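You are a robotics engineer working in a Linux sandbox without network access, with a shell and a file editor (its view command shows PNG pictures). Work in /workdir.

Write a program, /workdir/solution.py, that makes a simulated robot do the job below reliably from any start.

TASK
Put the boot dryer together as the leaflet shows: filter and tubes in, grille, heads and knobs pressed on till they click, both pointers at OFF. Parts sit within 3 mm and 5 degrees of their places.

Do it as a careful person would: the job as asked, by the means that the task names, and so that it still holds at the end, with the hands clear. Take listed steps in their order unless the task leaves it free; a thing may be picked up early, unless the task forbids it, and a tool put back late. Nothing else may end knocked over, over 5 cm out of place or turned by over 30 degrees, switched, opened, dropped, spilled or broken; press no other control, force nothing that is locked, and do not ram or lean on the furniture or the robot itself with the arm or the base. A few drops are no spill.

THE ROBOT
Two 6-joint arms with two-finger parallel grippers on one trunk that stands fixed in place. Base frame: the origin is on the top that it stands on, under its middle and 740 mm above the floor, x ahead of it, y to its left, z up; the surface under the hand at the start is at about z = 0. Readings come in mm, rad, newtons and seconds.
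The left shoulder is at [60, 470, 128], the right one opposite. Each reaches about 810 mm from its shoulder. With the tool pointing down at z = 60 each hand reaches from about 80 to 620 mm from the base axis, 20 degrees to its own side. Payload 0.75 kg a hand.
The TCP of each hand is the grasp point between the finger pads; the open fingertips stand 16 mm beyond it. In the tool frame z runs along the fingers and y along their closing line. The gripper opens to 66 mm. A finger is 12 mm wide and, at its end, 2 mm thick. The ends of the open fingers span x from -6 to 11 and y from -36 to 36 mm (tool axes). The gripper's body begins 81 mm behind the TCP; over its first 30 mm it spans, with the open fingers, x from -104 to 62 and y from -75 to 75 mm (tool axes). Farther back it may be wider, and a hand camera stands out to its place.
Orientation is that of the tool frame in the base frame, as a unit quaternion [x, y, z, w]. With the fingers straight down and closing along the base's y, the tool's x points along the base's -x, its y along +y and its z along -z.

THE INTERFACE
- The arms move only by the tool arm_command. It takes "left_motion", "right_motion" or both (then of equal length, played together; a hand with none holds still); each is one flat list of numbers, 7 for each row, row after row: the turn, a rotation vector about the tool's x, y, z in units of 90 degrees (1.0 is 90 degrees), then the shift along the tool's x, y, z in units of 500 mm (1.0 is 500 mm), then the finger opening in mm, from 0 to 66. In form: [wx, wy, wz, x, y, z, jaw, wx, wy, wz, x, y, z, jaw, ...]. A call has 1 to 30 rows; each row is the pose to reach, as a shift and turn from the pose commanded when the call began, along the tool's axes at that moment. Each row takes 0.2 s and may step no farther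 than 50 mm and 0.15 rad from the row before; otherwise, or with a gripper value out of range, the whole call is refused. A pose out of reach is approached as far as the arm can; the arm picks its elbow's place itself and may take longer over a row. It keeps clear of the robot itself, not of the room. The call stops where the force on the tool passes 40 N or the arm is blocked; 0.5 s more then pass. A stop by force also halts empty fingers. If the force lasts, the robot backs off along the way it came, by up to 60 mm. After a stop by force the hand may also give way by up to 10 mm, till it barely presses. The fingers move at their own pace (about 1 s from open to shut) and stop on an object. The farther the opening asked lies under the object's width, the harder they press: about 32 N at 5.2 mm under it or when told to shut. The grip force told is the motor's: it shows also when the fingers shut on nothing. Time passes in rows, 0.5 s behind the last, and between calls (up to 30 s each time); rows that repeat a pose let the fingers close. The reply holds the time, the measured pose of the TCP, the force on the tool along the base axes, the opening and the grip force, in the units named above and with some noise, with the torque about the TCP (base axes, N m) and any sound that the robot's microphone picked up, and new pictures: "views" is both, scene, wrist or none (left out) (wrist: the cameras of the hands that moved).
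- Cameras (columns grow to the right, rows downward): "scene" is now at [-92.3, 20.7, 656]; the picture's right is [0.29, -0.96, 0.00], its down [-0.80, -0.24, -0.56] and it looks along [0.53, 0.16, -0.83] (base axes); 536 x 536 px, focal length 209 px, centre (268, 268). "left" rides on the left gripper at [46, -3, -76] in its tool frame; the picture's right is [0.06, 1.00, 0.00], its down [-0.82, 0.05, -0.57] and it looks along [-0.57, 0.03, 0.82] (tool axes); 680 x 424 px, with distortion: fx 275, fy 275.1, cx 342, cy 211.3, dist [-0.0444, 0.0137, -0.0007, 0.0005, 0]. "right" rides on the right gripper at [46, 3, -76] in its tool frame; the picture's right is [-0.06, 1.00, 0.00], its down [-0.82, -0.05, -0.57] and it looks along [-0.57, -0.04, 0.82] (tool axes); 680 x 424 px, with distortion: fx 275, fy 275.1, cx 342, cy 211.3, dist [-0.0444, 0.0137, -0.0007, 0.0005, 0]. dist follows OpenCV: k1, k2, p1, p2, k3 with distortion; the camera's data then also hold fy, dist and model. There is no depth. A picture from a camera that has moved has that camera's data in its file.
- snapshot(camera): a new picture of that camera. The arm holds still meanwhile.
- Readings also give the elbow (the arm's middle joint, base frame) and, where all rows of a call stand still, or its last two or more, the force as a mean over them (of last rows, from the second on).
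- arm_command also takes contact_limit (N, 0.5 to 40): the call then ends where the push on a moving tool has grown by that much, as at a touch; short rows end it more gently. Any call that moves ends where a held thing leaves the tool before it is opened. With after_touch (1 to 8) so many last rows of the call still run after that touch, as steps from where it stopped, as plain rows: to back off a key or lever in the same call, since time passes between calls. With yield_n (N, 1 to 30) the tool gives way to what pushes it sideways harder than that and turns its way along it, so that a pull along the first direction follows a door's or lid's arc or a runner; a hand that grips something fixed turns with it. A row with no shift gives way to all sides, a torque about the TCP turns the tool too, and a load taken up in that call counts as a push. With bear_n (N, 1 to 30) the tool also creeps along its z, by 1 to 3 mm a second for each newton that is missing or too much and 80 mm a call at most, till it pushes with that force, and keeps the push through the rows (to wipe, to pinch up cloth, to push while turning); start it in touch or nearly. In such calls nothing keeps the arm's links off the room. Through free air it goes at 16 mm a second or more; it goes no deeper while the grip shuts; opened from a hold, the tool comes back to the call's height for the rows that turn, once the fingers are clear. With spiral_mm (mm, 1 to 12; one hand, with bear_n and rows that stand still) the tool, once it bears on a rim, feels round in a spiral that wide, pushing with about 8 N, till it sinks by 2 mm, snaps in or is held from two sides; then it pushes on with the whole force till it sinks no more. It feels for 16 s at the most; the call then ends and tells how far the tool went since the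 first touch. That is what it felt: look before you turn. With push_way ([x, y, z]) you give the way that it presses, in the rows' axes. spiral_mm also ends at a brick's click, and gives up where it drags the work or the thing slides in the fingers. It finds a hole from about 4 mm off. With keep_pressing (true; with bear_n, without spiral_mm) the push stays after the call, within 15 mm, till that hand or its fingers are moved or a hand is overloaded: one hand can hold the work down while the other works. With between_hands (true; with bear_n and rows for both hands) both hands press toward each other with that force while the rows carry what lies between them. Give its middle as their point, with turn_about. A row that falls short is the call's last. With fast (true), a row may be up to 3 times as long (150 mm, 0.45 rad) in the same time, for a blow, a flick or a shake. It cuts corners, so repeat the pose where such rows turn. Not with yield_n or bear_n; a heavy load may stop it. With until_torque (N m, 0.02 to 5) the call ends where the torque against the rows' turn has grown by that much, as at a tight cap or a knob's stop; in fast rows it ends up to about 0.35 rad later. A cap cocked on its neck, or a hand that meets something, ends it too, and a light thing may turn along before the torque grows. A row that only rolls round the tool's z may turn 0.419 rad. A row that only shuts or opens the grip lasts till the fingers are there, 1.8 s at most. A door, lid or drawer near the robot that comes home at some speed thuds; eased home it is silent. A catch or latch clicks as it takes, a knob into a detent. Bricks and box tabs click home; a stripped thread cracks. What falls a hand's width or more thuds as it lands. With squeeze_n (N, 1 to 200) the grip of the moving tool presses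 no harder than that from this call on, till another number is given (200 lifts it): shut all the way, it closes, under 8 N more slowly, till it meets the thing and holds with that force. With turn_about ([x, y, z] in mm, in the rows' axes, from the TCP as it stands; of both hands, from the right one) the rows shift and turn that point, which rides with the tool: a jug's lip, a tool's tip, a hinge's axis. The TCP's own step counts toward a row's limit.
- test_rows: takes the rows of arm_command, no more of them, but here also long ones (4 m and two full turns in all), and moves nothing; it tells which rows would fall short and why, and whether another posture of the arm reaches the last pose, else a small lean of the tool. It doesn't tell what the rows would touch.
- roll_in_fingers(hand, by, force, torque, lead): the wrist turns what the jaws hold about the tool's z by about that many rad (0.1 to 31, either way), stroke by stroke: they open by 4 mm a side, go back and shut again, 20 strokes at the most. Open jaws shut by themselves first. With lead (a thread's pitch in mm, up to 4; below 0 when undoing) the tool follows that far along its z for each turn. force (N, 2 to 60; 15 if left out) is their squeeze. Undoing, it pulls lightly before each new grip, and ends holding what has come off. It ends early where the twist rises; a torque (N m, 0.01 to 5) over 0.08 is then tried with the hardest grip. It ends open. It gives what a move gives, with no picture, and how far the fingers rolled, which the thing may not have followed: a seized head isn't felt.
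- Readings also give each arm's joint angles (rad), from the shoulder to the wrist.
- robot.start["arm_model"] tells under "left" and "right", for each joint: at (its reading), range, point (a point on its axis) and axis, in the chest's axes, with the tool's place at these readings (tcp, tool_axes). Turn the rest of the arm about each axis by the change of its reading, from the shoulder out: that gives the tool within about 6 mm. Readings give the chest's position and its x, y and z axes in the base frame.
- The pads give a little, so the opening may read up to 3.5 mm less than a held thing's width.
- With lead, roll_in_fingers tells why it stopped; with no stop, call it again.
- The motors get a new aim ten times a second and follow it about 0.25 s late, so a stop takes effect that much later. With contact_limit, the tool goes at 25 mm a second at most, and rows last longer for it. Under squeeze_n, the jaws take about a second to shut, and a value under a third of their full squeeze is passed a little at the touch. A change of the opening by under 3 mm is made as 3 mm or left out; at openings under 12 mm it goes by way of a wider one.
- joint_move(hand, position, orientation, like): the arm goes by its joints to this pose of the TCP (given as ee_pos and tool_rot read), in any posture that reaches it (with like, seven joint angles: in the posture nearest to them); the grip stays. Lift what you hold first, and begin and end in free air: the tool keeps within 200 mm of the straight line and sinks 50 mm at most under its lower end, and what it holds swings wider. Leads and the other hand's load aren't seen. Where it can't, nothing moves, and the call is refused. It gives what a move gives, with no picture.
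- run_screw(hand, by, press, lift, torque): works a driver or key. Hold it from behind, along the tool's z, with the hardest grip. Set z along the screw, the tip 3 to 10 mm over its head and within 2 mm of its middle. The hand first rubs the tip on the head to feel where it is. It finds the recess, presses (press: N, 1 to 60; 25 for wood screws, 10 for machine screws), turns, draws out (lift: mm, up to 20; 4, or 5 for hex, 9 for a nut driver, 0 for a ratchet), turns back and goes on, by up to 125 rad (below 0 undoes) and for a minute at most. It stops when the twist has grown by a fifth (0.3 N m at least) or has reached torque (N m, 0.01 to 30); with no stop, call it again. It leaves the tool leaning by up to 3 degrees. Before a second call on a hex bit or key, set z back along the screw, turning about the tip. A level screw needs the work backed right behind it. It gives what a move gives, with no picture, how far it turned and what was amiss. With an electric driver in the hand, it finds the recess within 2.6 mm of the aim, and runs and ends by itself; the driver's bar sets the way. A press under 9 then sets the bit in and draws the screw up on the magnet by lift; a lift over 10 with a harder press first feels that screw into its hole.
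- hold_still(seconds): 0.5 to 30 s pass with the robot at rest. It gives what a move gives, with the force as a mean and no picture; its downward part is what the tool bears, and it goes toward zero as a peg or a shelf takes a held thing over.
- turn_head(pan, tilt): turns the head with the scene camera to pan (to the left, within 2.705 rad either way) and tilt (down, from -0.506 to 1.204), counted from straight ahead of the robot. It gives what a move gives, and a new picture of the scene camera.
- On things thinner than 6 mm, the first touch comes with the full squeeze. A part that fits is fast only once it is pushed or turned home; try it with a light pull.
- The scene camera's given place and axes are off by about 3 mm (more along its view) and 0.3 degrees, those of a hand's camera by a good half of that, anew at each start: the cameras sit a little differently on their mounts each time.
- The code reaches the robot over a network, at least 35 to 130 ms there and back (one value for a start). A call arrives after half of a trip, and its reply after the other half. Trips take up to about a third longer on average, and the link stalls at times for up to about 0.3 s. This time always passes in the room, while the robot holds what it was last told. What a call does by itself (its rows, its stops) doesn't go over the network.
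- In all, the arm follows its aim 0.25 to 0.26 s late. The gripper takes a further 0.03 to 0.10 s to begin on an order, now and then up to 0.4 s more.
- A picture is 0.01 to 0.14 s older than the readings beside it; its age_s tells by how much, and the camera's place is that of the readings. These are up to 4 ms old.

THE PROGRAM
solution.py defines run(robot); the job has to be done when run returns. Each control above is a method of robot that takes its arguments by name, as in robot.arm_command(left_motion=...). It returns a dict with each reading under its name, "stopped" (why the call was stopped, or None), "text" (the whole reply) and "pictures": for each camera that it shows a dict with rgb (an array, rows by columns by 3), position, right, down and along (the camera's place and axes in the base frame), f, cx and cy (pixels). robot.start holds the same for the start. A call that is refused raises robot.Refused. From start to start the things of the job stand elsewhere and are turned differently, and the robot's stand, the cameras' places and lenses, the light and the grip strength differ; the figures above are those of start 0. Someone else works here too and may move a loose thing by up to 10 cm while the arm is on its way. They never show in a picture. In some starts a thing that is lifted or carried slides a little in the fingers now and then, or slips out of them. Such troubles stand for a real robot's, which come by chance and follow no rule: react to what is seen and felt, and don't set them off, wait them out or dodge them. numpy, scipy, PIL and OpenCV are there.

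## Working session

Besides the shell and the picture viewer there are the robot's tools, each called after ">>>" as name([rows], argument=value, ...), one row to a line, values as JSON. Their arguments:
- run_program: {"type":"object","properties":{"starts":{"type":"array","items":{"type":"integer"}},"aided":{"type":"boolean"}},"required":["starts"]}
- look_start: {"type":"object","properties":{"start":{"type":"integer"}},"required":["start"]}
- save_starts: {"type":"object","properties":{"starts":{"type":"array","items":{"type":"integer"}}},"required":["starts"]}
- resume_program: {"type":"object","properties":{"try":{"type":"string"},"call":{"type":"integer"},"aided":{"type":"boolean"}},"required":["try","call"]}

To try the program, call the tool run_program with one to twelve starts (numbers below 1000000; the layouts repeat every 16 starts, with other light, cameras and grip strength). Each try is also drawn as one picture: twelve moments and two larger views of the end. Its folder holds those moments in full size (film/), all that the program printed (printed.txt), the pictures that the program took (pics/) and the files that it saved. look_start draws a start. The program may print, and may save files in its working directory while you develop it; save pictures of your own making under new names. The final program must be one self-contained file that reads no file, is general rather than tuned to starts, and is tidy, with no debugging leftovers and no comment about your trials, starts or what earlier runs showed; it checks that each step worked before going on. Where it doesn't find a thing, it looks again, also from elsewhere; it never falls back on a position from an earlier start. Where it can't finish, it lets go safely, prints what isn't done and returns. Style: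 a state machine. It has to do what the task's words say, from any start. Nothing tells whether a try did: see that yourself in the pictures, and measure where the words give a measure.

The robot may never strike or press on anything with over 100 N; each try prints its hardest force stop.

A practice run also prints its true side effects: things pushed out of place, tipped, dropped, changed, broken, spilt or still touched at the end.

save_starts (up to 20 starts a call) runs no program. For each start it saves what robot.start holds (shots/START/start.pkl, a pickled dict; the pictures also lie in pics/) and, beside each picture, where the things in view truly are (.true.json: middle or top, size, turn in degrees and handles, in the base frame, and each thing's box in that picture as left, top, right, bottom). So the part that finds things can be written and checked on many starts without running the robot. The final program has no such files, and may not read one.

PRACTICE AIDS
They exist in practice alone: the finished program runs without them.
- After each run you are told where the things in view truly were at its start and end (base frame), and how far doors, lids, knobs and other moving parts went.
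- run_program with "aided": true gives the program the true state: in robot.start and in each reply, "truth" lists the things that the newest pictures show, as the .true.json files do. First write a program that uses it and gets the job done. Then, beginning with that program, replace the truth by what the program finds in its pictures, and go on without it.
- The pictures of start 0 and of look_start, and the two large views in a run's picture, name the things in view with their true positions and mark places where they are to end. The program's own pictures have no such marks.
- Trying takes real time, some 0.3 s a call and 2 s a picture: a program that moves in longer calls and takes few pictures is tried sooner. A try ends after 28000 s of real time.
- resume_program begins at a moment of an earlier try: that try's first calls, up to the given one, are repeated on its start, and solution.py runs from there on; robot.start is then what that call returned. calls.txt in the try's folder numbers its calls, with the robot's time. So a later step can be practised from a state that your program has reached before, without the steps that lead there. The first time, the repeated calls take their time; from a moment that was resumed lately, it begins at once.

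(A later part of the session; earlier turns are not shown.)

```bash
cd /workdir; cat src/h_job.py
```

```text
# ---------------------------------------------------------------- the job

class Job:
    """A state machine: each state is a method that does one stage of the work and returns the next state."""
    SETBACKS = 8
    HARDEST_PUSH = 33.0

    def __init__(self, robot):
        self.robot = robot
        self.calibration = Calibration()
        self.arms = [Arm(robot, side, self.calibration) for side in ("left", "right")]
        self.bench = Bench(robot, self.arms, self.calibration)
        self.planner = Planner(self.arms, self.bench.things)
        self.step = self.part = self.tool = self.grip = self.aside = self.turn = None
        self.setbacks = self.rounds = self.misses = self.tamps = self.unfound = 0

    def run(self):
        state = self.stow
        while state:
            try:
                state = state()
            except (Hindered, self.robot.Refused) as trouble:
                print(f"{state.__name__}: {trouble}")
                self.setbacks += 1
                if state == self.give_up:
                    break
                if isinstance(trouble, Slipped) and self.bench.held:
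                    state = self.follow_slip
                else:
                    state = self.recover if self.setbacks < self.SETBACKS else self.give_up
        undone = [step.kind.name for step in self.bench.steps if not step.part or not self.at_off(step)]
        print("Not done: " + ", ".join(undone) if undone else "The boot dryer is put together.")

    # ------------------------------------------------------------ helpers

    @property
    def load(self):
        return part_balls(self.part.kind, self.grip) if self.bench.held else None

    def go(self, arm, pose):
        load = self.load if arm is self.arm else None
        route = self.planner.route(arm, pose, arm.gap, load, without=(self.bench.held,))
        if route is None:
            raise Hindered(f"no free way for the {arm.side} arm")
        arm.travel(route)

    def park(self, keep=None):
        for arm in self.arms:
            if arm is not keep and not arm.parked:
                self.go(arm, arm.kinematics.forward(arm.rest))
        if self.bench.held:
            self.part.pose = self.arm.pose @ self.grip

    def back_off(self, arm):
        """Draws the hand back along its fingers and then up, as far as there is room."""
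        for move in (lambda pose: pose @ shift(z=-50), lambda pose: moved(pose, 50 * UP)):
            q = arm.kinematics.solve(np.array([arm.pose, move(arm.pose)]))
            room = self.planner.clearance(arm, q, arm.gap, without=(self.bench.held,))
            if arm.margin(q[1]) > -0.06 and room[1] > min(room[0] - 2, 10):
                arm.move(move(arm.pose))

    def would_see(self, arm, pose):
        """The hand camera's view, without a picture, from a pose of the tool."""
        view = copy.copy(arm.view)
        view.pose, view.covered, view.blockers = pose @ arm.mount, np.zeros_like(view.covered), self.bench.things
        view.cover_fingers(arm.mount, arm.gap)
        return view

    def viewpoint(self, arm, thing, poses, extra=0.0):
        """The one of the tool poses from which the hand camera sees the thing best, or None."""
        cost = self.planner.rate(arm, poses[:, None], arm.gap, load=self.load, without=(self.bench.held,)) + extra
        for index in np.flatnonzero(cost < np.inf):
            if self.bench.held:
                self.part.pose = poses[index] @ self.grip
            cost[index] += 600 / (len(Outline(self.would_see(arm, poses[index]), thing, thing.pose).pixels) + 10)
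        return poses[cost.argmin()] if cost.min() < np.inf else None

    def lookouts(self, arm, count=5):
        """Tool poses from which the hand camera sees most of the table between them."""
        x, y, _ = arm.kinematics.shoulder
        draws = self.planner.random.uniform((-20, 200, 305, -20, -160), (105, 620, 380, 50, 160), (1500, 5))
        poses = np.array([shift(x, y) @ spin(2, -np.sign(y) * bearing * DEG) @ shift(reach, 0, z)
                          @ spin(1, math.pi - tilt * DEG) @ spin(2, roll * DEG) for bearing, reach, z, tilt, roll in draws])
        poses = poses[self.planner.rate(arm, poses[:, None], OPEN) < 4.5][:250]
        spots = spots_round((280, 0.45 * y), 420, 30)[:, :3]
        spots = spots[(spots[:, 0] > 0) & (spots[:, 0] < 620)]
        spots[:, 2] = support(spots, self.bench.dryer) + 15
        sights = []
        for pose in poses:
            view = self.would_see(arm, pose)
            seen = view.shows(view.project(spots)) & in_sight(view, None, spots)
            sights.append(seen * np.minimum(1, 420 / np.linalg.norm(spots - view.pose[:3, 3], axis=1)))
        chosen, covered = [], np.zeros(len(spots))
        for _ in range(min(count, len(poses))):
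            chosen.append(np.maximum(sights, covered).sum(1).argmax())
            covered = np.maximum(covered, sights[chosen[-1]])
        return sorted(poses[chosen], key=lambda pose: arm.kinematics.solve(pose)[5])

    def look_in_hand(self):
        """Takes a picture and finds how the part sits between the fingers."""
        arm, part = self.arm, self.part
        if arm.gap < 2 * part.kind.radius - 8:
            raise Slipped("the fingers are empty")
        view = arm.look()
        part.pose = arm.pose @ self.grip
        at_pads = inverse(self.grip) @ shift(z=PAD)
        held, slid = [fit_thing(view, part, carried_over(doubt, at_pads))
                      for doubt in (spread(1.5, 1, 1.5, 0.015, 0.04, 0.015), spread(6, 1.5, 6, 0.03, 0.2, 0.03))]
        fit = slid if not held or (slid and slid.score > 1.08 * held.score) else held
        if fit and fit.matched > 0.45:
            part.pose = part.pose @ from_twist(fit.twist)
        if part.kind.pointer:
            self.read_pointer(view, part)
        self.grip = inverse(arm.pose) @ part.pose
        return view

    @staticmethod
    def read_pointer(view, knob):
        """Turns the knob's frame so that its y runs along the pointer."""
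        angle = pointer_angle(view, knob)
        if angle is not None:
            knob.pose, knob.aimed = knob.pose @ spin(2, angle - math.pi / 2), True
        return angle is not None

    @staticmethod
    def at_off(step):
        return not step.kind.pointer or (step.part.aimed and abs(heading(step.sits)) < 2.5 * DEG)

    @staticmethod
    def entered(step, sits):
        """Whether a part with that pose over its seat has found its way in."""
        return np.hypot(*sits[:2, 3]) < 3.5 and lean(sits) < 12 * DEG and abs(sits[2, 3]) < step.entry - 2

    def over(self, height):
        """The tool's pose that holds the part that high over its goal."""
        goal = self.bench.goal(self.step) if self.aside is None else self.aside
        return moved(goal @ self.turn, height * UP) @ inverse(self.grip)

    @property
    def deliver(self):
        return self.carry if self.aside is None else self.put_aside

    @property
    def host_slot(self):
        return "part" if self.step.below else "dryer"

    def lower(self, floor, entry, hardest):
        """Lowers the held part, pushing harder where it doesn't sink, till it clicks, reaches the floor or sticks.

        It gives the height at which the part ends. On the rim of the entry, the push stays light.
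        """
        arm, force = self.arm, 0.0
        trail = arm.trail_toward(moved(arm.pose, -10 * UP))
        arm.clicked = False
        height = arm.pose[2, 3] - self.over(0)[2, 3]
        for _ in range(40):
            limit = hardest if height < entry - 4 else 7
            if arm.clicked or height < floor + 0.8 or force > limit + 12 or (force > 3 and arm.force[2] > limit):
                break
            arm.push(self.over(max(height - (2 if force else 4), floor - 1)), trail, force)
            before, height = height, arm.pose[2, 3] - self.over(0)[2, 3]
            force = force + 3.5 if before - height < 0.8 else max(0.0, force - (before - height))
        return height

    def open_up(self, pose, way=0.0):
        """Opens the fingers as wide as there is room for, at a pose and on that much of the way back from it."""
        arm, part = self.arm, self.part
        q = arm.kinematics.solve(np.array([pose @ shift(z=-back) for back in np.linspace(0, way, 4)]))
        opening = max(np.linspace(OPEN, opening_for(part.kind), 3),
                      key=lambda gap: min(self.planner.clearance(arm, q, gap, without=(part,)).min(), 8))
        if opening != arm.jaw:
            arm.set_jaw(opening)

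    def let_go(self):
        """Opens the fingers and draws the hand back."""
        arm = self.arm
        arm.relax()
        self.part.pose, self.bench.held = arm.pose @ self.grip, None
        self.open_up(arm.pose, 55)
        arm.move(arm.pose @ shift(z=-55), step=12)
        self.open_up(arm.pose)

    # ------------------------------------------------------------ states

    def stow(self):
        """Draws both arms up and aside, out of the head camera's view."""
        for arm in self.arms:
            arm.travel([np.r_[arm.q[0], arm.rest[1:]], arm.rest])
        return self.survey

    def survey(self):
        """Finds the dryer, the leaflet and the parts with the head camera."""
        bench = self.bench
        self.park()
        bench.follow_dryer()
        for pan, tilt in ((0.3, 0.9), (-0.3, 0.9), (0.0, 1.1), (None, None)):
            view = bench.scene()
            if bench.find_fixtures(view):
                break
            if pan is None:
                raise Hindered("the dryer or its leaflet isn't to be seen")
            self.robot.turn_head(pan=pan, tilt=tilt)
        bench.review(view)
        if not self.arms[0].calibrated:
            bench.search([view], bench.SURE)
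        return self.deliver if bench.held else self.calibrate

    def calibrate(self):
        """Learns an arm's errors from three looks at the dryer."""
        arm = next((arm for arm in self.arms if not arm.calibrated), None)
        if not arm:
            return self.search if len(self.bench.missing) > self.unfound else self.choose
        dryer, sightings = self.bench.dryer, 0
        away = dryer.pose[:3, 3] - arm.kinematics.shoulder
        above = shift(*dryer.pose[:2, 3]) @ spin(2, math.atan2(away[1], away[0]))
        self.planner.floor = 165.0 * bool(self.bench.missing)
        for swing, tilt in ((0, 15), (-35, 10), (35, 10)):
            turned = spin(2, swing * DEG) @ spin(1, math.pi - tilt * DEG)
            poses = [above @ shift(*offset) @ turned for offset in grid((-50, -100, -150, -200), (-40, 0, 40), (200, 240))]
            pose = self.viewpoint(arm, dryer, np.array(poses))
            if pose is not None:
                self.go(arm, pose)
                sightings += self.bench.observe(arm, arm.look(), "dryer")
        self.park()
        self.planner.floor = 0.0
        if not sightings or not self.bench.dryer_stayed(self.bench.scene()):
            self.calibration.forget(arm)
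            raise Hindered(f"the {arm.side} hand's camera doesn't find the dryer in its place")
        arm.calibrated = True
        return self.calibrate

    def search(self):
        """Looks over the table with all cameras for the parts that are missing."""
        bench, views = self.bench, [self.bench.scene()]
        self.planner.floor = 280.0
        for arm in self.arms:
            for pose in self.lookouts(arm):
                self.go(arm, pose)
                view = arm.look()
                bench.observe(arm, view, "dryer")
                views.append(bench.mask_robot(view, arm))
            self.park()
        self.planner.floor = 0.0
        for least in (bench.SURE, bench.LIKELY):
            bench.search(views, least)
        self.unfound = len(bench.missing)
        return self.choose

    def choose(self):
        """Picks the next step, a part for it and a grasp."""
        bench, planner = self.bench, self.planner
        pending = [step for step in bench.steps if not step.part or not self.at_off(step)]
        if not pending:
            return None
        self.rounds += 1
        if self.rounds > 4 * self.SETBACKS:
            return self.give_up
        self.aside, self.tamps, self.misses = None, 0, 0
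        planner.whim, planner.daring = 0.7 * max(self.setbacks - 1, 0), min(2.0 * max(self.setbacks - 1, 0), 6)
        pending.sort(key=lambda step: bool(step.part) and not step.part.aimed)
        if pending[0].part:
            pairs = [(pending[0].part, pending[0])]
        else:
            pairs = [(part, step) for step in pending if step.kind is pending[0].kind
                     for part in bench.loose if part.kind is step.kind]
        if not pairs:
            self.unfound = 0
            raise Hindered(f"no {pending[0].kind.name} is to be seen")
        for part, _ in pairs:
            if part.kind.marks and lean(part.pose) > 40 * DEG and not part.inspected:
                self.part = part
                return self.inspect
        plans = [(planner.grasp(part, self.next_pose(step)), part, step) for part, step in pairs]
        grasp, self.part, self.step = min(plans, key=lambda plan: plan[0].cost if plan[0] else np.inf)
        if not grasp:
            grasp, self.aside, self.part, self.step = self.make_way(pairs)
        self.arm, self.tool = grasp.arm, grasp.tool
        return self.approach

    def next_pose(self, step):
        """Where the step's part goes next: to its seat or, if it is a knob that sits there, some way toward OFF."""
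        if step.part:
            return step.part.pose @ spin(2, -np.clip(heading(step.sits), -48 * DEG, 48 * DEG))
        return self.bench.goal(step)

    def make_way(self, pairs):
        """A grasp that puts a part aside: one of the wanted parts, to be gripped anew, or else a neighbour of one."""
        loose = self.bench.loose
        for part, step in pairs:
            plan = part in loose and self.planner.relay(part, self.bench.goal(step))
            if plan:
                return *plan, part, step
        for part, step in pairs:
            distances = {other: thing_distance(apply(other.pose, other.kind.height / 2 * UP), part) for other in loose}
            near = [other for other in sorted(loose, key=distances.get) if other is not part and distances[other] < 170]
            for others in [[other] for other in near] + [near]:
                if self.planner.blocked_by(part, self.next_pose(step), others):
                    for other in others:
                        plan = self.planner.relay(other)
                        if plan:
                            return *plan, other, step
        raise Hindered(f"the {pairs[0][0].kind.name} can't be gripped")

    def inspect(self):
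        """Looks at an end of a part that has fallen over, to tell its top from its foot."""
        part = self.part
        part.inspected, middle = True, (part.pose @ part.kind.middle)[:3, 3]
        poses = np.array([shift(*middle) @ spin(2, bearing * DEG) @ shift(x, 0, z) @ spin(1, math.pi - tilt * DEG)
                          for bearing, tilt, x, z in grid(range(0, 360, 20), (15, 30, 45), (0, 35), (55, 90, 130))])
        for arm in sorted(self.arms, key=lambda arm: np.linalg.norm(arm.kinematics.shoulder - middle)):
            end_on = np.abs(unit((poses @ arm.mount)[:, :3, 3] - middle) @ part.pose[:3, 2])
            pose = self.viewpoint(arm, part, poses[end_on > 0.5], 4 * (1 - end_on[end_on > 0.5]))
            if pose is not None:
                self.look_at_part(arm, pose, margin=0)
                break
        return self.choose

    def look_at_part(self, arm, pose, margin):
        """Brings a hand to the pose and finds how the part lies: its place, its ends and its pointer."""
        part, bench = self.part, self.bench
        self.park(keep=arm)
        self.calibration.watch("part", part, doubt_about(part, 4, 0.06))
        self.go(arm, pose)
        view = arm.look()
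        if not bench.observe(arm, view, "part"):
            bench.lose(part)
            raise Hindered(f"the {part.kind.name} isn't where it was")
        if right_way_round(view, part) < -margin:
            part.pose, part.aimed = part.pose @ part.kind.flip, False
            self.calibration.watch("part", part, doubt_about(part, 2, 0.03))
        if part.kind.pointer and lean(part.pose) < 40 * DEG:
            self.read_pointer(view, part)

    def approach(self):
        """Brings the hand before the part and checks that it is there and how it is turned."""
        arm, part, bench = self.arm, self.part, self.bench
        expected, aimed, dryer = part.pose, part.aimed, bench.dryer.pose[:3, 3]
        self.open_up(part.pose @ self.tool, Planner.STANDOFF)
        self.look_at_part(arm, part.pose @ self.tool @ shift(z=-Planner.STANDOFF), margin=15)
        if part is self.step.part:
            self.step.sits = spin(2, heading(inverse(bench.goal(self.step)) @ part.pose))
        bench.find_fixtures(bench.scene())
        if np.linalg.norm(bench.dryer.pose[:3, 3] - dryer) > 10:
            raise Hindered("the dryer has been moved")
        for step in bench.steps:
            if step.kind is part.kind and part in bench.loose and not step.part and bench.host(step):
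                if self.entered(step, inverse(bench.goal(step)) @ part.pose):
                    self.step, arm.clicked = step, False
                    return self.verify
        if part.aimed > aimed or np.linalg.norm(to_twist(inverse(expected) @ part.pose)[3:]) > 12 * DEG:
            return self.choose
        return self.take

    def take(self):
        """Closes in on the part and grips it."""
        arm, part = self.arm, self.part
        arm.move(part.pose @ self.tool @ shift(z=-34))
        if not self.bench.observe(arm, arm.look(), "part"):
            raise Hindered(f"the {part.kind.name} isn't where it was")
        pose = part.pose @ self.tool
        arm.settle(pose @ shift(z=-27), PAD * UP, 1.5, tries=2)
        arm.move(pose @ shift(z=-10), step=10)
        arm.settle(pose, PAD * UP, 1.2, tries=3)
        arm.set_jaw(0)
        if abs(arm.gap - (2 * part.kind.radius - 1.5)) > 4:
            raise Hindered(f"the fingers haven't closed on the {part.kind.name}")
        grip = inverse(arm.pose) @ part.pose
        self.grip = from_twist([0, 0, 0, *np.cross(grip[:3, 2], unit(grip[:3, 2] * (1, 0, 1)))]) @ grip
        self.grip[1, 3] = 0
        self.bench.held, arm.clicked = part, part is self.step.part
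        return self.twist if arm.clicked else self.lift

    def lift(self):
        """Lifts the part. One that lay on the deck may have turned a knob, so the pointers are to be read again."""
        if support(self.arm.pose[:3, 3], self.bench.dryer):
            for step in self.bench.steps:
                if step.part:
                    step.part.aimed = False
        self.arm.move(moved(self.arm.pose, 45 * UP))
        self.look_in_hand()
        return self.deliver

    def carry(self):
        """Takes the part to its host and checks that the host is there."""
        arm, step, bench = self.arm, self.step, self.bench
        self.turn = self.planner.arrival(arm, self.part, bench.goal(step), inverse(self.grip))
        if self.turn is None:
            return self.put_aside
        self.calibration.loosen("dryer", spread(1, 1, 0.01, 1e-4, 1e-4, 0.004))
        if step.below:
            self.calibration.watch("part", step.below.part, spread(2, 2, 1.5, 0.02, 0.02, 0.001))
        entry = self.over(step.entry)
        offsets = grid((-30, 0, 30), (-50, 0, 50), (22, 55))
        facing = spin(2, math.atan2(entry[1, 1], entry[0, 1]) + math.pi / 2)
        poses = np.array([moved(entry, offset) for offset in apply(facing, offsets)])
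        pose = self.viewpoint(arm, bench.host(step), poses, np.linalg.norm(offsets, axis=1) / 40)
        self.go(arm, self.over(step.entry + 22) if pose is None else pose)
        view = self.look_in_hand()
        seen = bench.observe(arm, view, self.host_slot)
        if seen is False:
            self.calibration.loosen(self.host_slot, spread(5, 5, 0.1, 0.001, 0.001, 0.02))
            seen = bench.observe(arm, view, self.host_slot)
        if not (bench.dryer_stayed(bench.scene()) if seen is None else seen):
            raise Hindered(f"the {bench.host(step).kind.name} isn't where it was")
        return self.align

    def align(self):
        """Sets the part right over its entry or, after misses, at further points of a spiral round it."""
        arm, entry = self.arm, self.step.entry
        radius, bearing = 1.4 * math.sqrt(max(self.misses - 1, 0) % 9), 2.4 * self.misses
        self.turn = spin(2, bearing) @ shift(radius) @ spin(2, heading(self.turn) - bearing)
        arm.move(self.over(entry + 20))
        arm.move(self.over(entry + 11))
        self.bench.observe(arm, self.look_in_hand(), self.host_slot)
        arm.move(self.over(entry + 6))
        arm.settle(self.over(entry + 3), self.grip[:3, 3], 0.8)
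        return self.press

    def press(self):
        """Lowers the part into its seat: till it clicks if it is of that kind, and a tube till it stands upright."""
        arm, step, kind = self.arm, self.step, self.part.kind
        fingertips = apply(inverse(self.grip), [(x, 0, 16) for x in (-6, 11)])[:, 2].min()
        floor = max(-3.5, step.entry + 1 - fingertips) if kind.proud else -3.5
        for _ in range(4):
            height = self.lower(floor, step.entry, self.HARDEST_PUSH if kind.clicks else 8)
            missed = not arm.clicked and not (kind.proud and height < max(floor, 0) + 1.8)
            if not missed:
                break
            arm.relax()
            self.bench.observe(arm, self.look_in_hand(), self.host_slot)
            sits = inverse(self.bench.goal(step)) @ self.part.pose
            height, slant = sits[2, 3], lean(sits)
            missed = height > (step.entry - 2 if kind.proud else 6) or slant > 4 * DEG or np.hypot(*sits[:2, 3]) > 5
            if not kind.bore or height > 12 or (height < 1.5 and slant < 1.5 * DEG):
                break
            self.turn = shift(*sits[:2, 3]) @ spin(2, heading(self.turn))
        if not missed:
            self.let_go()
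            return self.verify
        self.misses += 1
        if self.misses % 5 == 0:
            raise Hindered(f"the {kind.name} doesn't go in")
        return self.align

    def twist(self):
        """Turns a knob that sits on its shaft toward OFF."""
        arm, knob = self.arm, self.part
        self.look_in_hand()
        goal = self.next_pose(self.step)
        turn = self.planner.arrival(arm, knob, goal, inverse(self.grip))
        goal = goal if turn is None else goal @ turn
        axis, pose = shift(*knob.pose[:3, 3]), arm.pose
        for _ in range(3):
            angle = heading(inverse(knob.pose) @ goal)
            if abs(angle) < 0.8 * DEG:
                break
            count = math.ceil(abs(angle) / (5 * DEG))
            for _ in range(count):
                pose = axis @ spin(2, angle / count) @ inverse(axis) @ pose
                arm.push(pose, -arm.SAG, 0.0)
            self.look_in_hand()
        self.let_go()
        return self.verify

    def verify(self):
        """Looks whether the part sits in its place."""
        arm, step, part, bench = self.arm, self.step, self.part, self.bench
        view = arm.look()
        bench.observe(arm, view, "dryer")
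        part.pose = bench.goal(step) @ spin(2, heading(inverse(bench.goal(step)) @ part.pose))
        self.calibration.watch("part", part, spread(1.5, 1.5, 3, 0.05, 0.05, 0.001))
        seen = bench.observe(arm, view, "part")
        if part.kind.pointer:
            self.read_pointer(view, part)
        sits = inverse(bench.goal(step)) @ part.pose
        entered = seen and self.entered(step, sits)
        down = entered and lean(sits) < 4 * DEG and sits[2, 3] < (2.5 if part.kind.bore else 1 + 0.5 * self.tamps)
        seated = arm.clicked or (down and (self.tamps > 1 or not part.kind.clicks))
        if entered and not seated and self.tamps < 3:
            return self.tamp
        if not seated:
            step.part = None
            if not seen:
                bench.lose(part)
            raise Hindered(f"the {part.kind.name} doesn't sit in its place")
        if part is not step.part:
            self.setbacks = self.rounds = 0
        step.part, step.sits = part, spin(2, heading(sits))
        return self.survey

    def tamp(self):
        """Pushes a part that stands proud of its seat home, with the fingertips on its top."""
        arm, part = self.arm, self.part
        goal, rotation = self.bench.goal(self.step), arm.pose[:3, :3]
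        corner = min((rotation @ (x, 0, 16) for x in (-6, 11)), key=lambda corner: corner[2])
        high_side = -part.pose[:3, 2] * (1, 1, 0) / max(lean(part.pose), 6 * DEG) * (0 if part.kind.bore else 10)
        spot = apply(goal, part.kind.height * UP) + high_side
        self.turn, self.grip = np.eye(4), inverse(make_pose(rotation, spot - corner)) @ goal
        proud = part.pose[2, 3] - goal[2, 3] + part.kind.radius * lean(part.pose)
        self.tamps += 1
        arm.set_jaw(2 * part.kind.bore)
        arm.move(self.over(proud + 15))
        arm.settle(self.over(proud + 4), self.grip[:3, 3], 1.5, tries=2)
        self.lower(-3.5, np.inf, self.HARDEST_PUSH if part.kind.clicks or self.tamps > 1 else 16)
        arm.relax()
        arm.move(moved(arm.pose, 12 * UP) @ shift(z=-25))
        self.open_up(arm.pose)
        return self.verify

    def put_aside(self):
        """Sets the held part down at a free spot of the table."""
        arm, part = self.arm, self.part
        for rest in ([] if self.aside is None else [self.aside]) + self.planner.rests(part):
            self.aside, self.turn = rest, self.planner.arrival(arm, part, rest, inverse(self.grip))
            if self.turn is not None:
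                break
        else:
            raise Hindered(f"there is no place for the {part.kind.name}")
        self.go(arm, self.over(45))
        self.look_in_hand()
        arm.move(self.over(20))
        arm.move(self.over(8))
        self.lower(-3.5, np.inf, 5)
        self.let_go()
        part.pose = self.aside @ self.turn if lean(self.aside) < 1 else self.aside
        part.aimed &= lean(self.aside) < 1
        return self.survey

    def follow_slip(self):
        """Looks at the seat if the part has left the fingers right over it; else the part counts as missing."""
        arm, part, bench = self.arm, self.part, self.bench
        bench.held, goal = None, bench.goal(self.step)
        hovered = inverse(goal) @ arm.pose @ self.grip
        if self.aside is None and np.hypot(*hovered[:2, 3]) < 12 and lean(hovered) < 15 * DEG:
            self.turn = spin(2, heading(hovered))
            part.pose = goal @ self.turn
            self.open_up(arm.pose, 30)
            arm.move(arm.pose @ shift(z=-30))
            self.go(arm, self.over(0) @ shift(z=-Planner.STANDOFF))
            return self.verify
        bench.lose(part)
        return self.recover

    def recover(self):
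        """Frees the hands after a setback, so that the table can be looked over afresh."""
        self.planner.floor = 0.0
        for arm in self.arms:
            if not arm.parked:
                arm.relax()
                if arm is self.arm and self.bench.held and arm.clicked:
                    self.let_go()
                    return self.verify
                if arm is self.arm and self.bench.held:
                    arm.move(moved(arm.pose, 40 * UP))
                    continue
                if arm is self.arm and self.part:
                    self.open_up(arm.pose)
                self.back_off(arm)
        return self.survey

    def give_up(self):
        """Puts down what is held and takes the hands away."""
        if self.bench.held:
            self.put_aside()
        self.park()


def run(robot):
    Job(robot).run()
```

```bash
cd /workdir; cat src/e_arm.py src/g_bench.py
```

```text
# ---------------------------------------------------------------- where the hands truly are

class Calibration:
    """A Kalman filter over the errors of both arms and the poses of the dryer and of the part being watched.

    An arm's errors are its joint offsets, its sag, a shift of its base, its camera's mount, and a rest that
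    fades as the hand travels.
    """
    REST = np.array([0.6] * 3 + [0.25 * DEG] * 3)
    ARM = np.r_[0.012, 0.012, 0.02, 0.05, 0.05, 0.05, 0.005, 0.012, 0.012, 0.012, 5, 5, 3, 1.2, 1.2, 1.5,
                0.004, 0.004, 0.004, REST]
    SLOTS = {"left": slice(0, 25), "right": slice(25, 50), "dryer": slice(50, 56), "part": slice(56, 62)}

    def __init__(self):
        self.state = np.zeros(62)
        self.covariance = spread(*self.ARM, *self.ARM, *np.ones(12))
        self.watched = {}

    def true_pose(self, arm, q, errors=None):
        errors = self.state[self.SLOTS[arm.side]] if errors is None else errors
        tool = arm.kinematics.forward(q + self.joint_errors(arm, q, errors))
        return moved(tool, errors[10:13]) @ from_twist(errors[13:19] + errors[19:])

    @staticmethod
    def joint_errors(arm, q, errors):
        return errors[:6] + np.r_[0, errors[6:10] * arm.kinematics.gravity(q), 0]

    def readings_for(self, arm, pose):
        errors = self.state[self.SLOTS[arm.side]]
        true = q = arm.kinematics.solve(moved(pose @ inverse(from_twist(errors[13:19] + errors[19:])), -errors[10:13]))
        for _ in range(2):
            q = true - self.joint_errors(arm, q, errors)
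        return q

    def travelled(self, arm, distance):
        rest = np.arange(62)[self.SLOTS[arm.side]][19:]
        kept = math.exp(-distance / 300)
        self.state[rest] *= kept
        self.covariance[rest] *= kept
        self.covariance[:, rest] *= kept
        self.covariance[rest, rest] += (1 - kept ** 2) * self.REST ** 2

    def forget(self, arm):
        self.reset(arm.side, spread(*self.ARM))

    def watch(self, slot, thing, covariance):
        """Starts afresh on a thing whose pose is known that well."""
        self.watched[slot] = thing
        self.reset(slot, covariance)

    def reset(self, slot, covariance):
        span = self.SLOTS[slot]
        self.state[span] = 0
        self.covariance[span] = 0
        self.covariance[:, span] = 0
        self.covariance[span, span] = covariance

    def loosen(self, slot, covariance):
        self.covariance[self.SLOTS[slot], self.SLOTS[slot]] += covariance

    def expectation(self, arm, slot):
        """How the errors show as a twist of the watched thing, seen from the hand, and how large that may be."""
        span, pose = self.SLOTS[arm.side], self.watched[slot].pose
        errors = self.state[span]
        back = inverse(pose) @ self.true_pose(arm, arm.q)
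        jacobian = np.zeros((6, 62))
        jacobian[:, self.SLOTS[slot]] = np.eye(6)
        jacobian[:, span] = np.array([to_twist(back @ inverse(self.true_pose(arm, arm.q, errors + nudge)) @ pose)
                                      for nudge in np.eye(25) * 1e-4]).T / 1e-4
        return jacobian, jacobian @ self.covariance @ jacobian.T

    def update(self, jacobian, expected, fit):
        gain = self.covariance @ jacobian.T @ inverse(expected)
        self.state += gain @ fit.twist
        self.covariance -= gain @ (expected - fit.covariance) @ gain.T
        self.covariance = (self.covariance + self.covariance.T) / 2
        for slot, thing in self.watched.items():
            thing.pose = thing.pose @ from_twist(self.state[self.SLOTS[slot]])
            self.state[self.SLOTS[slot]] = 0


# ---------------------------------------------------------------- moving an arm

OPEN = 66.0
PAD = 8.0


class Hindered(Exception):
    """The work can't go on as planned."""


class Slipped(Hindered):
    """The held part has left the fingers."""


class Arm:
    """One arm. Its soft joints trail the command by their sag and by their friction, which both are allowed for."""
    SAG = np.array([0, 0.008, 0, 0, 0.004, 0])
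    FRICTION = np.array([0.0025, 0.008, 0.005, 0.001, 0.002, 0.002])
    STIFFNESS = np.array([270, 270, 270, 90, 90, 90]) * 1000.0

    def __init__(self, robot, side, calibration):
        self.robot, self.side, self.calibration = robot, side, calibration
        start = robot.start
        self.kinematics = Kinematics(start["arm_model"][side], np.round(start["chest position"]))
        self.q = None
        self.read(start)
        self.command = self.reading.copy()
        self.drag = np.zeros(6)
        self.jaw = min(self.gap, OPEN)
        self.clicked = self.calibrated = False
        self.rest = self.kinematics.solve(shift(300, self.kinematics.shoulder[1] * 1.1, 350) @ spin(1, math.pi))
        self.view = View(start["pictures"][side])
        self.mount = inverse(self.reading) @ self.view.pose

    def read(self, reply):
        side, before = self.side, self.q
        self.reading = make_pose(Rotation.from_quat(reply[side + "_tool_rot"]).as_matrix(), reply[side + "_ee_pos"])
        self.q = self.kinematics.solve(self.reading)
        self.gap = reply[side + "_finger_gap"]
        self.force = np.array(reply[side + "_contact_force"])
        if before is not None:
            self.calibration.travelled(self, 1 + np.abs(self.q - before) @ (300, 300, 300, 100, 100, 50))

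    @property
    def pose(self):
        return self.calibration.true_pose(self, self.q)

    @property
    def parked(self):
        return np.abs(self.q - self.rest).max() < 0.2

    def margin(self, q):
        """How far true joint angles are from the limits that the plans keep to."""
        return self.kinematics.margin(q - self.calibration.state[Calibration.SLOTS[self.side]][:6])

    def play(self, poses):
        """Commands the poses, one for each row, in the readings' own frame."""
        for first in range(0, len(poses), 30):
            batch, rows = poses[first:first + 30], []
            trail = self.kinematics.solve(self.command) - self.q - self.drag
            for pose in batch:
                twist = to_twist(inverse(self.command) @ pose)
                rows += [*(twist[3:] / (math.pi / 2)), *(twist[:3] / 500), self.jaw]
            reply = self.robot.arm_command(**{self.side + "_motion": [float(value) for value in rows]})
            self.read(reply)
            for sound in re.findall(r"\b(snap|pop)\b", "".join(re.findall("heard:.*", reply["text"]))):
                self.clicked = sound == "snap"
            for change in np.diff(self.kinematics.solve(np.array([self.command, *batch])), axis=0):
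                self.drag = np.clip(self.drag + change, -self.FRICTION, self.FRICTION)
            self.command = batch[-1]
            if "now the measured one" in reply["text"]:
                self.command = self.reading.copy()
            elif "out of reach" in reply["text"]:
                self.command = self.kinematics.forward(self.q + trail + self.drag)
            if reply["stopped"] and "left the tool" in reply["stopped"]:
                raise Slipped("the part slipped out of the fingers")
            if reply["stopped"]:
                raise Hindered(f"the {self.side} arm was stopped: {reply['stopped']}")

    def check_arrival(self, command):
        if np.linalg.norm((self.kinematics.forward(self.q - self.SAG + self.drag) - command)[:3, 3]) > 22:
            raise Hindered(f"the {self.side} arm is held up")

    def glide(self, goal, step=20.0, rest=1):
        """Takes the command along a straight line."""
        twist = to_twist(inverse(self.command) @ goal)
        count = max(1, math.ceil(max(np.linalg.norm(twist[:3]) / step, np.linalg.norm(twist[3:]) / 0.1)))
        self.play([self.command @ from_twist(twist * (row + 1) / count) for row in range(count)] + [goal] * rest)

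    def travel(self, route):
        """Runs through joint readings on straight lines in joint space, easing in and out at each."""
        poses, start = [], self.kinematics.solve(self.command)
        for goal in route:
            goal, count = goal - self.SAG + self.FRICTION * np.sign(goal - start), 1
            while True:
                share = np.linspace(0, 1, count + 1)
                share -= 0.6 * np.sin(2 * math.pi * share) / (2 * math.pi)
                leg = self.kinematics.forward(start + share[:, None] * (goal - start))
                steps = inverse(leg[:-1]) @ leg[1:]
                if (np.linalg.norm(steps[:, :3, 3], axis=1).max() < 32 and np.abs(goal - start).max() / count < 0.12
                        and Rotation.from_matrix(steps[:, :3, :3]).magnitude().max() < 0.13):
                    break
                count += 1
            poses += [*leg[1:], leg[-1]]
            start = goal
        self.play(poses)
        self.check_arrival(poses[-1])

    def trail_toward(self, pose):
        """How far the joints will trail their command on the way to a true pose."""
        way = self.calibration.readings_for(self, pose) - self.q
        turnover = (self.FRICTION * np.sign(way) - self.drag) * np.minimum(np.abs(way) / 0.005, 1)
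        return self.kinematics.solve(self.command) - self.q + turnover

    def move(self, pose, step=20.0):
        """Moves a short way through free air to a true pose."""
        goal = self.calibration.readings_for(self, pose)
        if lean(inverse(self.pose) @ pose) > 0.5 or np.abs(goal - self.q).max() > 1.2 or self.kinematics.margin(goal) < -0.25:
            raise Hindered(f"the {self.side} hand can't get there in a straight line")
        command = self.kinematics.forward(goal + self.trail_toward(pose))
        self.glide(command, step)
        self.check_arrival(command)

    def settle(self, pose, point, across, tries=5):
        """Moves to a true pose and corrects till a point of the tool's frame is that near its place, sideways."""
        for _ in range(tries):
            self.move(pose)
            miss = apply(self.pose, point) - apply(pose, point)
            if np.hypot(*miss[:2]) < across and abs(miss[2]) < 1.5:
                break

    def push(self, pose, trail, force):
        """Aims at a true pose with the trail of free air, and leans on the joints so that the pads press straight down."""
        goal = self.calibration.readings_for(self, pose)
        heights = (self.kinematics.forward(goal + 1e-4 * np.eye(7, 6, -1)) @ (0, 0, PAD, 1))[:, 2]
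        torque = -force * (heights[1:] - heights[0]) / 1e-4
        self.glide(self.kinematics.forward(goal + trail + torque / self.STIFFNESS), step=6)

    def relax(self):
        """Takes the command back to where the arm is, so that it presses on nothing."""
        self.glide(self.kinematics.forward(self.q - self.SAG), step=8)
        self.drag[:] = 0

    def set_jaw(self, opening):
        self.jaw = opening
        self.play([self.command])

    def look(self):
        self.view = view = View(self.robot.snapshot(camera=self.side)["pictures"][self.side])
        self.reading = view.pose @ inverse(self.mount)
        self.q = self.kinematics.solve(self.reading)
        view.pose = self.pose @ self.mount
        view.cover_fingers(self.mount, self.gap)
        return view


# ---------------------------------------------------------------- what is on the table

@dataclass(eq=False)
class Step:
    """A part to be put in: its seat on its host, and how far above the seat it first meets the host."""
    kind: Kind
    seat: np.ndarray
    entry: float
    below: "Step" = None
    part: Thing = None
    sits: np.ndarray = None


def leaflet_steps():
    deck = HOUSING.DECK
    glove_tubes = [Step(GLOVE_TUBE, shift(x, 3, deck), 22) for x in (-124, 124)]
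    boot_tubes = [Step(BOOT_TUBE, shift(x, 43, deck), 22) for x in (-60, 60)]
    return [Step(FILTER, shift(0, -38, deck), 12), Step(GRILLE, shift(0, -38, deck), 22),
            Step(HEAT_KNOB, shift(-68, -48, deck), 15), Step(TIMER_KNOB, shift(68, -48, deck), 15),
            *glove_tubes, *boot_tubes,
            *[Step(GLOVE_HEAD, shift(z=94.4), 15.6, tube) for tube in glove_tubes],
            *[Step(BOOT_HEAD, shift(z=149.2), 15.8, tube) for tube in boot_tubes]]


def ball_points(balls):
    balls = np.array(balls, float)
    return (balls[:, None, :3] + balls[:, None, 3:] * unit(grid(*[(-1, 0, 1)] * 3))).reshape(-1, 3)


class Bench:
    """What is known of the things on the table, kept up to date from the pictures."""
    SURE, LIKELY = 1.15, 0.95

    def __init__(self, robot, arms, calibration):
        self.robot, self.arms, self.calibration = robot, arms, calibration
        self.steps = leaflet_steps()
        self.missing = [step.kind for step in self.steps]
        self.things = []
        self.dryer = self.leaflet = self.held = None

    @property
    def loose(self):
        placed_already = [self.dryer, self.leaflet, self.held] + [step.part for step in self.steps]
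        return [thing for thing in self.things if thing not in placed_already]

    def host(self, step):
        return step.below.part if step.below else self.dryer

    def goal(self, step):
        return self.host(step).pose @ step.seat

    def follow_dryer(self):
        for step in self.steps:
            if step.part:
                step.part.pose = self.goal(step) @ step.sits

    def lose(self, part):
        self.things.remove(part)
        self.missing.append(part.kind)
        for step in self.steps:
            if step.part is part:
                step.part = None

    def mask_robot(self, view, looking=None):
        pieces = [circle(0, 0, 56, 0)[:, :3], ball_points([(*POST[1] * share, 21) for share in np.linspace(0, 0.85, 8)])]
        for arm in self.arms:
            x, y, _ = shoulder = arm.kinematics.shoulder
            pieces += [np.vstack([circle(x, y, radius, z)[:, :3] for radius, z in ((118, 0), (118, 14), (80, 120))]),
                       grid([x - 250, x - 60], [y - 70, y + 70], [0, 40])]
            elbow, wrist, tool = arm.kinematics.frames(arm.kinematics.solve(arm.pose))
            pieces.append(ball_points([(*shoulder, 50), (*elbow[:3, 3], 90)]))
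            if arm is not looking:
                hand = hand_balls(arm.gap)
                hand = np.c_[apply(tool, hand[:, :3]), np.maximum(hand[:, 3], 4) + 8]
                fore = [(*elbow[:3, 3], 55), (*wrist[:3, 3], 55)]
                pieces += [ball_points(balls) for balls in (fore, hand[:10], hand[10:20], hand[20:])]
        for piece in pieces:
            view.covered |= view.hull(piece)
        return view

    def scene(self):
        return self.mask_robot(View(self.robot.snapshot(camera="scene")["pictures"]["scene"]))

    def dryer_stayed(self, view):
        """False if the picture shows that the dryer isn't where it is thought to be."""
        view.blockers = self.things
        fit = fit_thing(view, self.dryer, spread(3, 3, 0.1, 0.001, 0.001, 0.012))
        return not fit or fit.count < 80 or (fit.matched > 0.55 and np.linalg.norm(fit.twist[:2]) < 7)

    def find_fixtures(self, view):
        """Looks for the dryer and the leaflet where they aren't known or have moved; tells whether both are known."""
        if not self.dryer:
            pose = Finder(view, []).find_dryer(PartSearch.MIDDLE, PartSearch.REACH, np.arange(0, 360, 8) * DEG)
            if pose is None:
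                return False
            self.dryer = Thing(HOUSING, pose)
            self.things.append(self.dryer)
            self.calibration.watch("dryer", self.dryer, spread(1, 1, 0.1, 0.001, 0.001, 0.006))
        elif not self.dryer_stayed(view):
            before = self.dryer.pose
            pose = Finder(view, []).find_dryer(before[:2, 3], 160, heading(before) + np.arange(-48, 49, 8) * DEG)
            if pose is None:
                return False
            self.dryer.pose = pose
            self.calibration.watch("dryer", self.dryer, spread(2.5, 2.5, 0.1, 0.001, 0.001, 0.012))
            self.follow_dryer()
        if not self.leaflet:
            pose = Finder(view, [self.dryer]).find_leaflet(self.dryer.pose[:2, 3], 400)
            if pose is None:
                return False
            self.leaflet = Thing(LEAFLET, pose)
            self.things.append(self.leaflet)
        return True

    def shows(self, view, part):
        """False if the picture shows that the part isn't where it is thought to be."""
        finder = Finder(view, [thing for thing in self.things if thing is not part])
        finder.taken, core = cv2.dilate(finder.taken, None), spine(part.kind, part.pose)
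        likeness = view.lookup(cv2.dilate(finder.maps[part.kind.colour], None), view.project(core))
        if (likeness[finder.sharpness(core) > 0] > 0.3).all():
            return True
        fit = refine_pose(view, part, doubt_about(part, 2, 0.02), np.zeros(6))
        return bool(fit) and fit.matched > 0.55

    def review(self, view):
        """Counts the parts that have gone from their places as missing."""
        finder = Finder(view, [self.dryer])
        gone = [step for step in self.steps if step.part and step.kind.bore and finder.vacant(self.goal(step))]
        gone += [step for step in self.steps if step.part and step.below in gone]
        for part in [step.part for step in gone] + [part for part in self.loose if not self.shows(view, part)]:
            self.lose(part)

    def search(self, views, least):
        """Looks for the missing parts, and again with what has been found out of the way."""
        found = PartSearch(views, self.things).find(self.missing, least) if self.missing else []
        for part in found:
            self.missing.remove(part.kind)
            self.things.append(part)
        if found:
            self.search(views, least)

    def observe(self, arm, view, slot):
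        """Corrects the arm's errors and a watched thing's pose by a picture from the hand.

        It tells whether the thing shows in its place, and gives None if too little of that place is in view.
        """
        view.blockers, view.pose = self.things, arm.pose @ arm.mount
        jacobian, expected = self.calibration.expectation(arm, slot)
        fit = fit_thing(view, self.calibration.watched[slot], expected)
        if not fit or fit.count < 40:
            return None
        if fit.matched < 0.5:
            return False
        self.calibration.update(jacobian, expected, fit)
        view.pose = arm.pose @ arm.mount
        return True
```

```bash
cd /workdir; cat src/a_geometry.py src/b_shapes.py
```

```text
"""Puts the boot dryer together in the leaflet's order, guided by the head camera and the two hand cameras.

Lengths are in mm and angles in rad. A pose is a 4x4 matrix; a twist is a shift followed by a rotation vector.
"""
import copy
import itertools
import math
import re
from dataclasses import dataclass

import cv2
import numpy as np
from scipy.spatial.transform import Rotation

DEG = math.pi / 180
UP = np.array([0.0, 0.0, 1.0])


# ---------------------------------------------------------------- poses

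def make_pose(rotation=None, position=None):
    pose = np.eye(4)
    if rotation is not None:
        pose[:3, :3] = rotation
    if position is not None:
        pose[:3, 3] = position
    return pose


def shift(x=0.0, y=0.0, z=0.0):
    return make_pose(position=(x, y, z))


def spin(axis, angle):
    """Poses that turn about the axis 0, 1 or 2; the angle may be an array."""
    angle = np.asarray(angle, float)
    pose = np.broadcast_to(np.eye(4), angle.shape + (4, 4)).copy()
    i, j = (axis + 1) % 3, (axis + 2) % 3
    pose[..., i, i] = pose[..., j, j] = np.cos(angle)
    pose[..., j, i] = np.sin(angle)
    pose[..., i, j] = -np.sin(angle)
    return pose


inverse = np.linalg.inv


def from_twist(twist):
    return make_pose(cv2.Rodrigues(np.array(twist[3:], float))[0], twist[:3])


def to_twist(pose):
    return np.r_[pose[:3, 3], Rotation.from_matrix(pose[:3, :3]).as_rotvec()]


def apply(pose, points):
    return np.asarray(points) @ pose[:3, :3].T + pose[:3, 3]


def moved(pose, offset):
    result = pose.copy()
    result[..., :3, 3] += offset
    return result


def blend(start, end, share):
    return start @ from_twist(to_twist(inverse(start) @ end) * share)


def unit(vectors):
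    return vectors / np.maximum(np.linalg.norm(vectors, axis=-1, keepdims=True), 1e-9)


def wrap(angle):
    return (angle + math.pi) % (2 * math.pi) - math.pi


def heading(pose):
    return math.atan2(pose[1, 0], pose[0, 0])


def lean(pose):
    return math.acos(min(1.0, max(-1.0, pose[2, 2])))


def grid(*axes):
    return np.stack(np.meshgrid(*axes, indexing="ij"), -1).reshape(-1, len(axes)).astype(float)


def spread(*sigmas):
    return np.diag(np.square(sigmas))


def carried_over(covariance, frame):
    """The covariance of a twist, given in a frame, as it reads in the frame's parent."""
    adjoint = np.kron(np.eye(2), frame[:3, :3])
    adjoint[:3, 3:] = np.cross(frame[:3, 3], frame[:3, :3].T).T
    return adjoint @ covariance @ adjoint.T


# ---------------------------------------------------------------- arm kinematics

class Kinematics:
    """One six-joint arm. Every method also takes stacks of joint vectors or poses."""

    LOW = np.array([-2.9, -1.65, 0.48, -2.3, 0.3, -2.85])
    HIGH = np.array([2.9, 1.13, 2.8, 2.3, 2.1, 2.85])

    def __init__(self, model, chest):
        points = np.array(model["point"]) + chest
        self.shoulder = points[1]
        self.sense = float(np.sign(model["axis"][0][2]))
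        upper = points[3] - points[1]
        self.upper = np.linalg.norm(upper)
        self.fore = np.linalg.norm(points[5] - points[3])
        self.hand = np.linalg.norm(np.array(model["tcp"]) + chest - points[5])
        waist = self.sense * model["at"][0]
        self.crank = math.atan2(upper @ (math.cos(waist), math.sin(waist), 0), upper[2]) - model["at"][1]

    def frames(self, q):
        """The frames at the elbow, the wrist and the tool."""
        q = np.asarray(q)
        elbow = (shift(*self.shoulder) @ spin(2, self.sense * q[..., 0]) @ spin(1, q[..., 1] + self.crank)
                 @ shift(z=self.upper) @ spin(1, q[..., 2] - self.crank))
        wrist = elbow @ shift(z=self.fore) @ spin(2, self.sense * q[..., 3]) @ spin(1, q[..., 4])
        return elbow, wrist, wrist @ shift(z=self.hand) @ spin(2, self.sense * q[..., 5])

    def forward(self, q):
        return self.frames(q)[2]

    def solve(self, pose):
        """The joint angles for a tool pose; out of reach, the elbow comes out straight."""
        reach = pose[..., :3, 3] - self.hand * pose[..., :3, 2] - self.shoulder
        cosine = ((reach ** 2).sum(-1) - self.upper ** 2 - self.fore ** 2) / (2 * self.upper * self.fore)
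        bend = np.arccos(np.clip(cosine, -1, 1))
        waist = np.arctan2(reach[..., 1], reach[..., 0])
        pitch = (np.arctan2(np.hypot(reach[..., 0], reach[..., 1]), reach[..., 2])
                 - np.arctan2(self.fore * np.sin(bend), self.upper + self.fore * np.cos(bend)))
        rest = spin(1, -pitch - bend) @ spin(2, -waist) @ pose
        return np.stack([self.sense * waist, pitch - self.crank, bend + self.crank,
                         self.sense * np.arctan2(rest[..., 1, 2], rest[..., 0, 2]),
                         np.arccos(np.clip(rest[..., 2, 2], -1, 1)),
                         self.sense * np.arctan2(rest[..., 2, 1], -rest[..., 2, 0])], -1)

    def margin(self, q):
        return np.minimum(q - self.LOW, self.HIGH - q).min(-1)

    def gravity(self, q):
        """The relative load of the arm's weight on the shoulder, the elbow and the first two wrist joints."""
        elbow, wrist, tool = self.frames(q)
        hand = np.cross(tool[:3, 2], -UP)
        at_elbow = np.cross(wrist[:3, 3] - elbow[:3, 3], -UP) @ elbow[:3, 1] / self.fore
        at_shoulder = np.hypot(*(wrist[:2, 3] - self.shoulder[:2])) / 400
        return np.array([at_shoulder, at_elbow, self.sense * hand @ elbow[:3, 2], hand @ wrist[:3, 1]])


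# ---------------------------------------------------------------- the things of the job

@dataclass(frozen=True)
class Kind:
    """A round part. Its profile lists the corners (radius, z) of its outer wall from the bottom up.

    The marks are further circles (radius, z) that tell its ends apart. The grips are heights for the fingertips.
    A part that sinks deeper than they can follow is let go proud of its seat. Steepest is the most, in degrees,
    that the hand may lean to put it in.
    """
    name: str
    colour: str
    profile: tuple
    grips: tuple
    marks: tuple = ()
    bore: float = 0.0
    steepest: float = 90.0
    clicks: bool = False
    pointer: bool = False
    proud: float = 0.0

    @property
    def radius(self):
        return max(radius for radius, _ in self.profile)

    @property
    def height(self):
        return self.profile[-1][1]

    @property
    def solids(self):
        """The upright cylinders (x, y, radius, bottom, top) that fill the part."""
        return [(0.0, 0.0, min(below, above), bottom, top)
                for (below, bottom), (above, top) in zip(self.profile, self.profile[1:]) if top > bottom]

    @property
    def middle(self):
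        return shift(z=self.height / 2)

    @property
    def flip(self):
        """The turn that sets the part on its head."""
        return shift(z=self.height) @ spin(0, math.pi)

    def edges(self, eye):
        pieces = [circle(0, 0, radius, z) for radius, z in self.profile]
        pieces += [flanks(*solid, eye) for solid in self.solids]
        if self.bore:
            pieces.append(circle(0, 0, self.bore, self.height))
        return np.vstack(pieces)


class Marked:
    """A kind of part with its marks among its edges."""

    def __init__(self, kind):
        self.kind, self.solids = kind, kind.solids

    def edges(self, eye):
        return np.vstack([self.kind.edges(eye)] + [circle(0, 0, *mark) for mark in self.kind.marks])


def circle(x, y, radius, z, count=64):
    """Edge samples of a level circle. A row holds a point, its tangent and the way to the brighter side, if known."""
    angle = np.linspace(0, 2 * math.pi, count, endpoint=False)
    out = np.c_[np.cos(angle), np.sin(angle), np.zeros(count)]
    return np.c_[out * radius + (x, y, z), np.cross(UP, out), np.zeros((count, 3))]


def line(start, end, spacing, normal=(0, 0, 0)):
    """Edge samples between two points. With the normal of a surface, its brighter side lies to the left."""
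    points = np.linspace(start, end, 1 + round(np.linalg.norm(end - start) / spacing))[1:-1]
    tangent = unit(end - start)
    return np.c_[points, np.tile([*tangent, *np.cross(normal, tangent)], (len(points), 1))]


def flanks(x, y, radius, bottom, top, eye, dark=False):
    """Edge samples of the two lines that outline an upright cylinder from the eye."""
    bearing = math.atan2(eye[1] - y, eye[0] - x)
    opening = math.acos(min(1.0, radius / max(math.hypot(eye[0] - x, eye[1] - y), 1e-6)))
    heights = np.arange(bottom + 2, top - 1, 2.0 if top - bottom < 60 else 3.0) if opening > 0.5 else []
    rows = []
    for angle in (bearing - opening, bearing + opening):
        c, s = math.cos(angle), math.sin(angle)
        rows += [(x + radius * c, y + radius * s, z, 0, 0, 1, c * dark, s * dark, 0) for z in heights]
    return np.reshape(rows, (-1, 9))


KNOB = ((16, 0), (16, 19.3), (14.8, 20.5))
FILTER = Kind("air filter", "blue", ((19.6, 0), (21, 1.5), (21, 20.5), (19.6, 22)), (10,), steepest=45, proud=5)
GRILLE = Kind("filter grille", "black", ((29, 0), (29, 27)), (7,),
              ((26.6, 0), (22.2, 27), (18.2, 27), (15.3, 27)), steepest=45, clicks=True)
HEAT_KNOB = Kind("heat knob", "red", KNOB, (5,), ((4.8, 0),), steepest=45, clicks=True, pointer=True)
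TIMER_KNOB = Kind("timer knob", "white", KNOB, (5,), ((4.8, 0),), steepest=45, clicks=True, pointer=True)
GLOVE_TUBE = Kind("glove tube", "white",
                  ((12.8, 0), (12.8, 20.5), (15.5, 20.5), (15.5, 94.4), (11.5, 94.4), (11.5, 108.5), (10.3, 110)),
                  (50, 68), bore=9)
BOOT_TUBE = Kind("boot tube", "white",
                 ((17.3, 0), (17.3, 20.5), (20, 20.5), (20, 149.2), (16, 149.2), (16, 163.5), (14.8, 165)),
                 (100, 122), bore=13.6)
GLOVE_HEAD = Kind("glove head", "teal", ((21, 0), (21, 46)), (14,), ((13.2, 0),), clicks=True)
BOOT_HEAD = Kind("boot head", "orange", ((27, 0), (27, 50)), (16,), ((17.7, 0),), clicks=True)


class Housing:
    """The dryer's base. Its x runs to the right and its y to the back, where the pointers' OFF lies."""
    name = "dryer base"
    LOW, HIGH = np.array([-160.0, -92.0, 0.0]), np.array([160.0, 88.0, 66.0])
    DECK, ROUNDING = 66.0, 8.0
    COLLARS = ((-60, 43, 22.5, 18.5, 88), (60, 43, 22.5, 18.5, 88), (-124, 3, 18, 14, 88), (124, 3, 18, 14, 88),
               (0, -38, 25, 22.5, 78))
    SHAFTS = [(-68, -48, 3, 66, 81), (68, -48, 3, 66, 81)]
    solids = [(x, y, outer, 66.0, top) for x, y, outer, _, top in COLLARS]

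    def hides(self, points, eye):
        """Which of the points lie in the box or behind it."""
        with np.errstate(divide="ignore", invalid="ignore"):
            ends = np.sort([(self.LOW - points) / (eye - points), (self.HIGH - points) / (eye - points)], 0)
        return np.maximum(ends[0].max(-1), 0.02) <= np.minimum(ends[1].min(-1), 1)

    def skyline(self, eye):
        """Edge samples where the deck's rounded borders curve away from the eye."""
        low, high = self.LOW + self.ROUNDING, self.HIGH - self.ROUNDING
        corners = np.array([(low[0], low[1], high[2]), (high[0], low[1], high[2]), high, (low[0], high[1], high[2])])
        for start, end in zip(corners, np.roll(corners, -1, 0)):
            out = np.cross(unit(end - start), UP)
            back, rise = (start - eye) @ out, (eye - start)[2]
            slope = math.atan2(rise, back) - math.asin(self.ROUNDING / max(math.hypot(back, rise), self.ROUNDING))
            if 0 < slope < 76 * DEG:
                offset = self.ROUNDING * (math.sin(slope) * out + math.cos(slope) * UP)
                yield line(start + offset, end + offset, 7)

    def edges(self, eye):
        pieces = list(self.skyline(eye))
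        for x, y, *_ in self.SHAFTS:
            tick = np.array([(-1.4, 16.6, 0), (1.4, 16.6, 0), (1.4, 22.3, 0), (-1.4, 22.3, 0)]) + (x, y, self.DECK)
            pieces += [line(start, end, 0.9, UP) for start, end in zip(tick, np.roll(tick, -1, 0))]
        for x, y, outer, inner, top in self.COLLARS:
            rim, foot, mouth = circle(x, y, outer, top, 48), circle(x, y, outer, self.DECK, 48), \
                circle(x, y, inner, top, 48)
            out = np.cross(rim[:, 3:6], UP)
            rim[:, 6:], foot[:, 6:], mouth[:, 6:] = UP, -UP, out
            near = (unit(eye - rim[:, :3]) * out).sum(1) > 0.12
            dark_inside = ((unit(eye - mouth[:, :3]) * out).sum(1) < -0.12) | (top > 80)
            pieces += [rim[near], foot[near], mouth[dark_inside], flanks(x, y, outer, self.DECK, top, eye, dark=True)]
        return np.vstack(pieces)


class Leaflet:
    """The leaflet's stand: a sheet that leans back along y from its lower edge, with props behind it."""
    name = "leaflet"
    HALF_WIDTH, DEPTH, HEIGHT, SLANT = 210.0, 193.0, 265.0, 30 * DEG
    solids = []

    def sheet(self, across, up):
        """Points of the sheet, by their distances from its middle line and from its lower edge."""
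        return np.array([(x, way * math.sin(self.SLANT), way * math.cos(self.SLANT)) for x in across for way in up])

    def distance(self, points):
        half = np.array([self.HALF_WIDTH, self.DEPTH / 2, self.HEIGHT / 2])
        before = points[..., 2] * math.sin(self.SLANT) - points[..., 1] * math.cos(self.SLANT)
        return np.maximum(before, box_distance(np.abs(points - half * (0, 1, 1)) - half))


HOUSING, LEAFLET = Housing(), Leaflet()


@dataclass(eq=False)
class Thing:
    kind: object
    pose: np.ndarray
    aimed: bool = False
    inspected: bool = False
```

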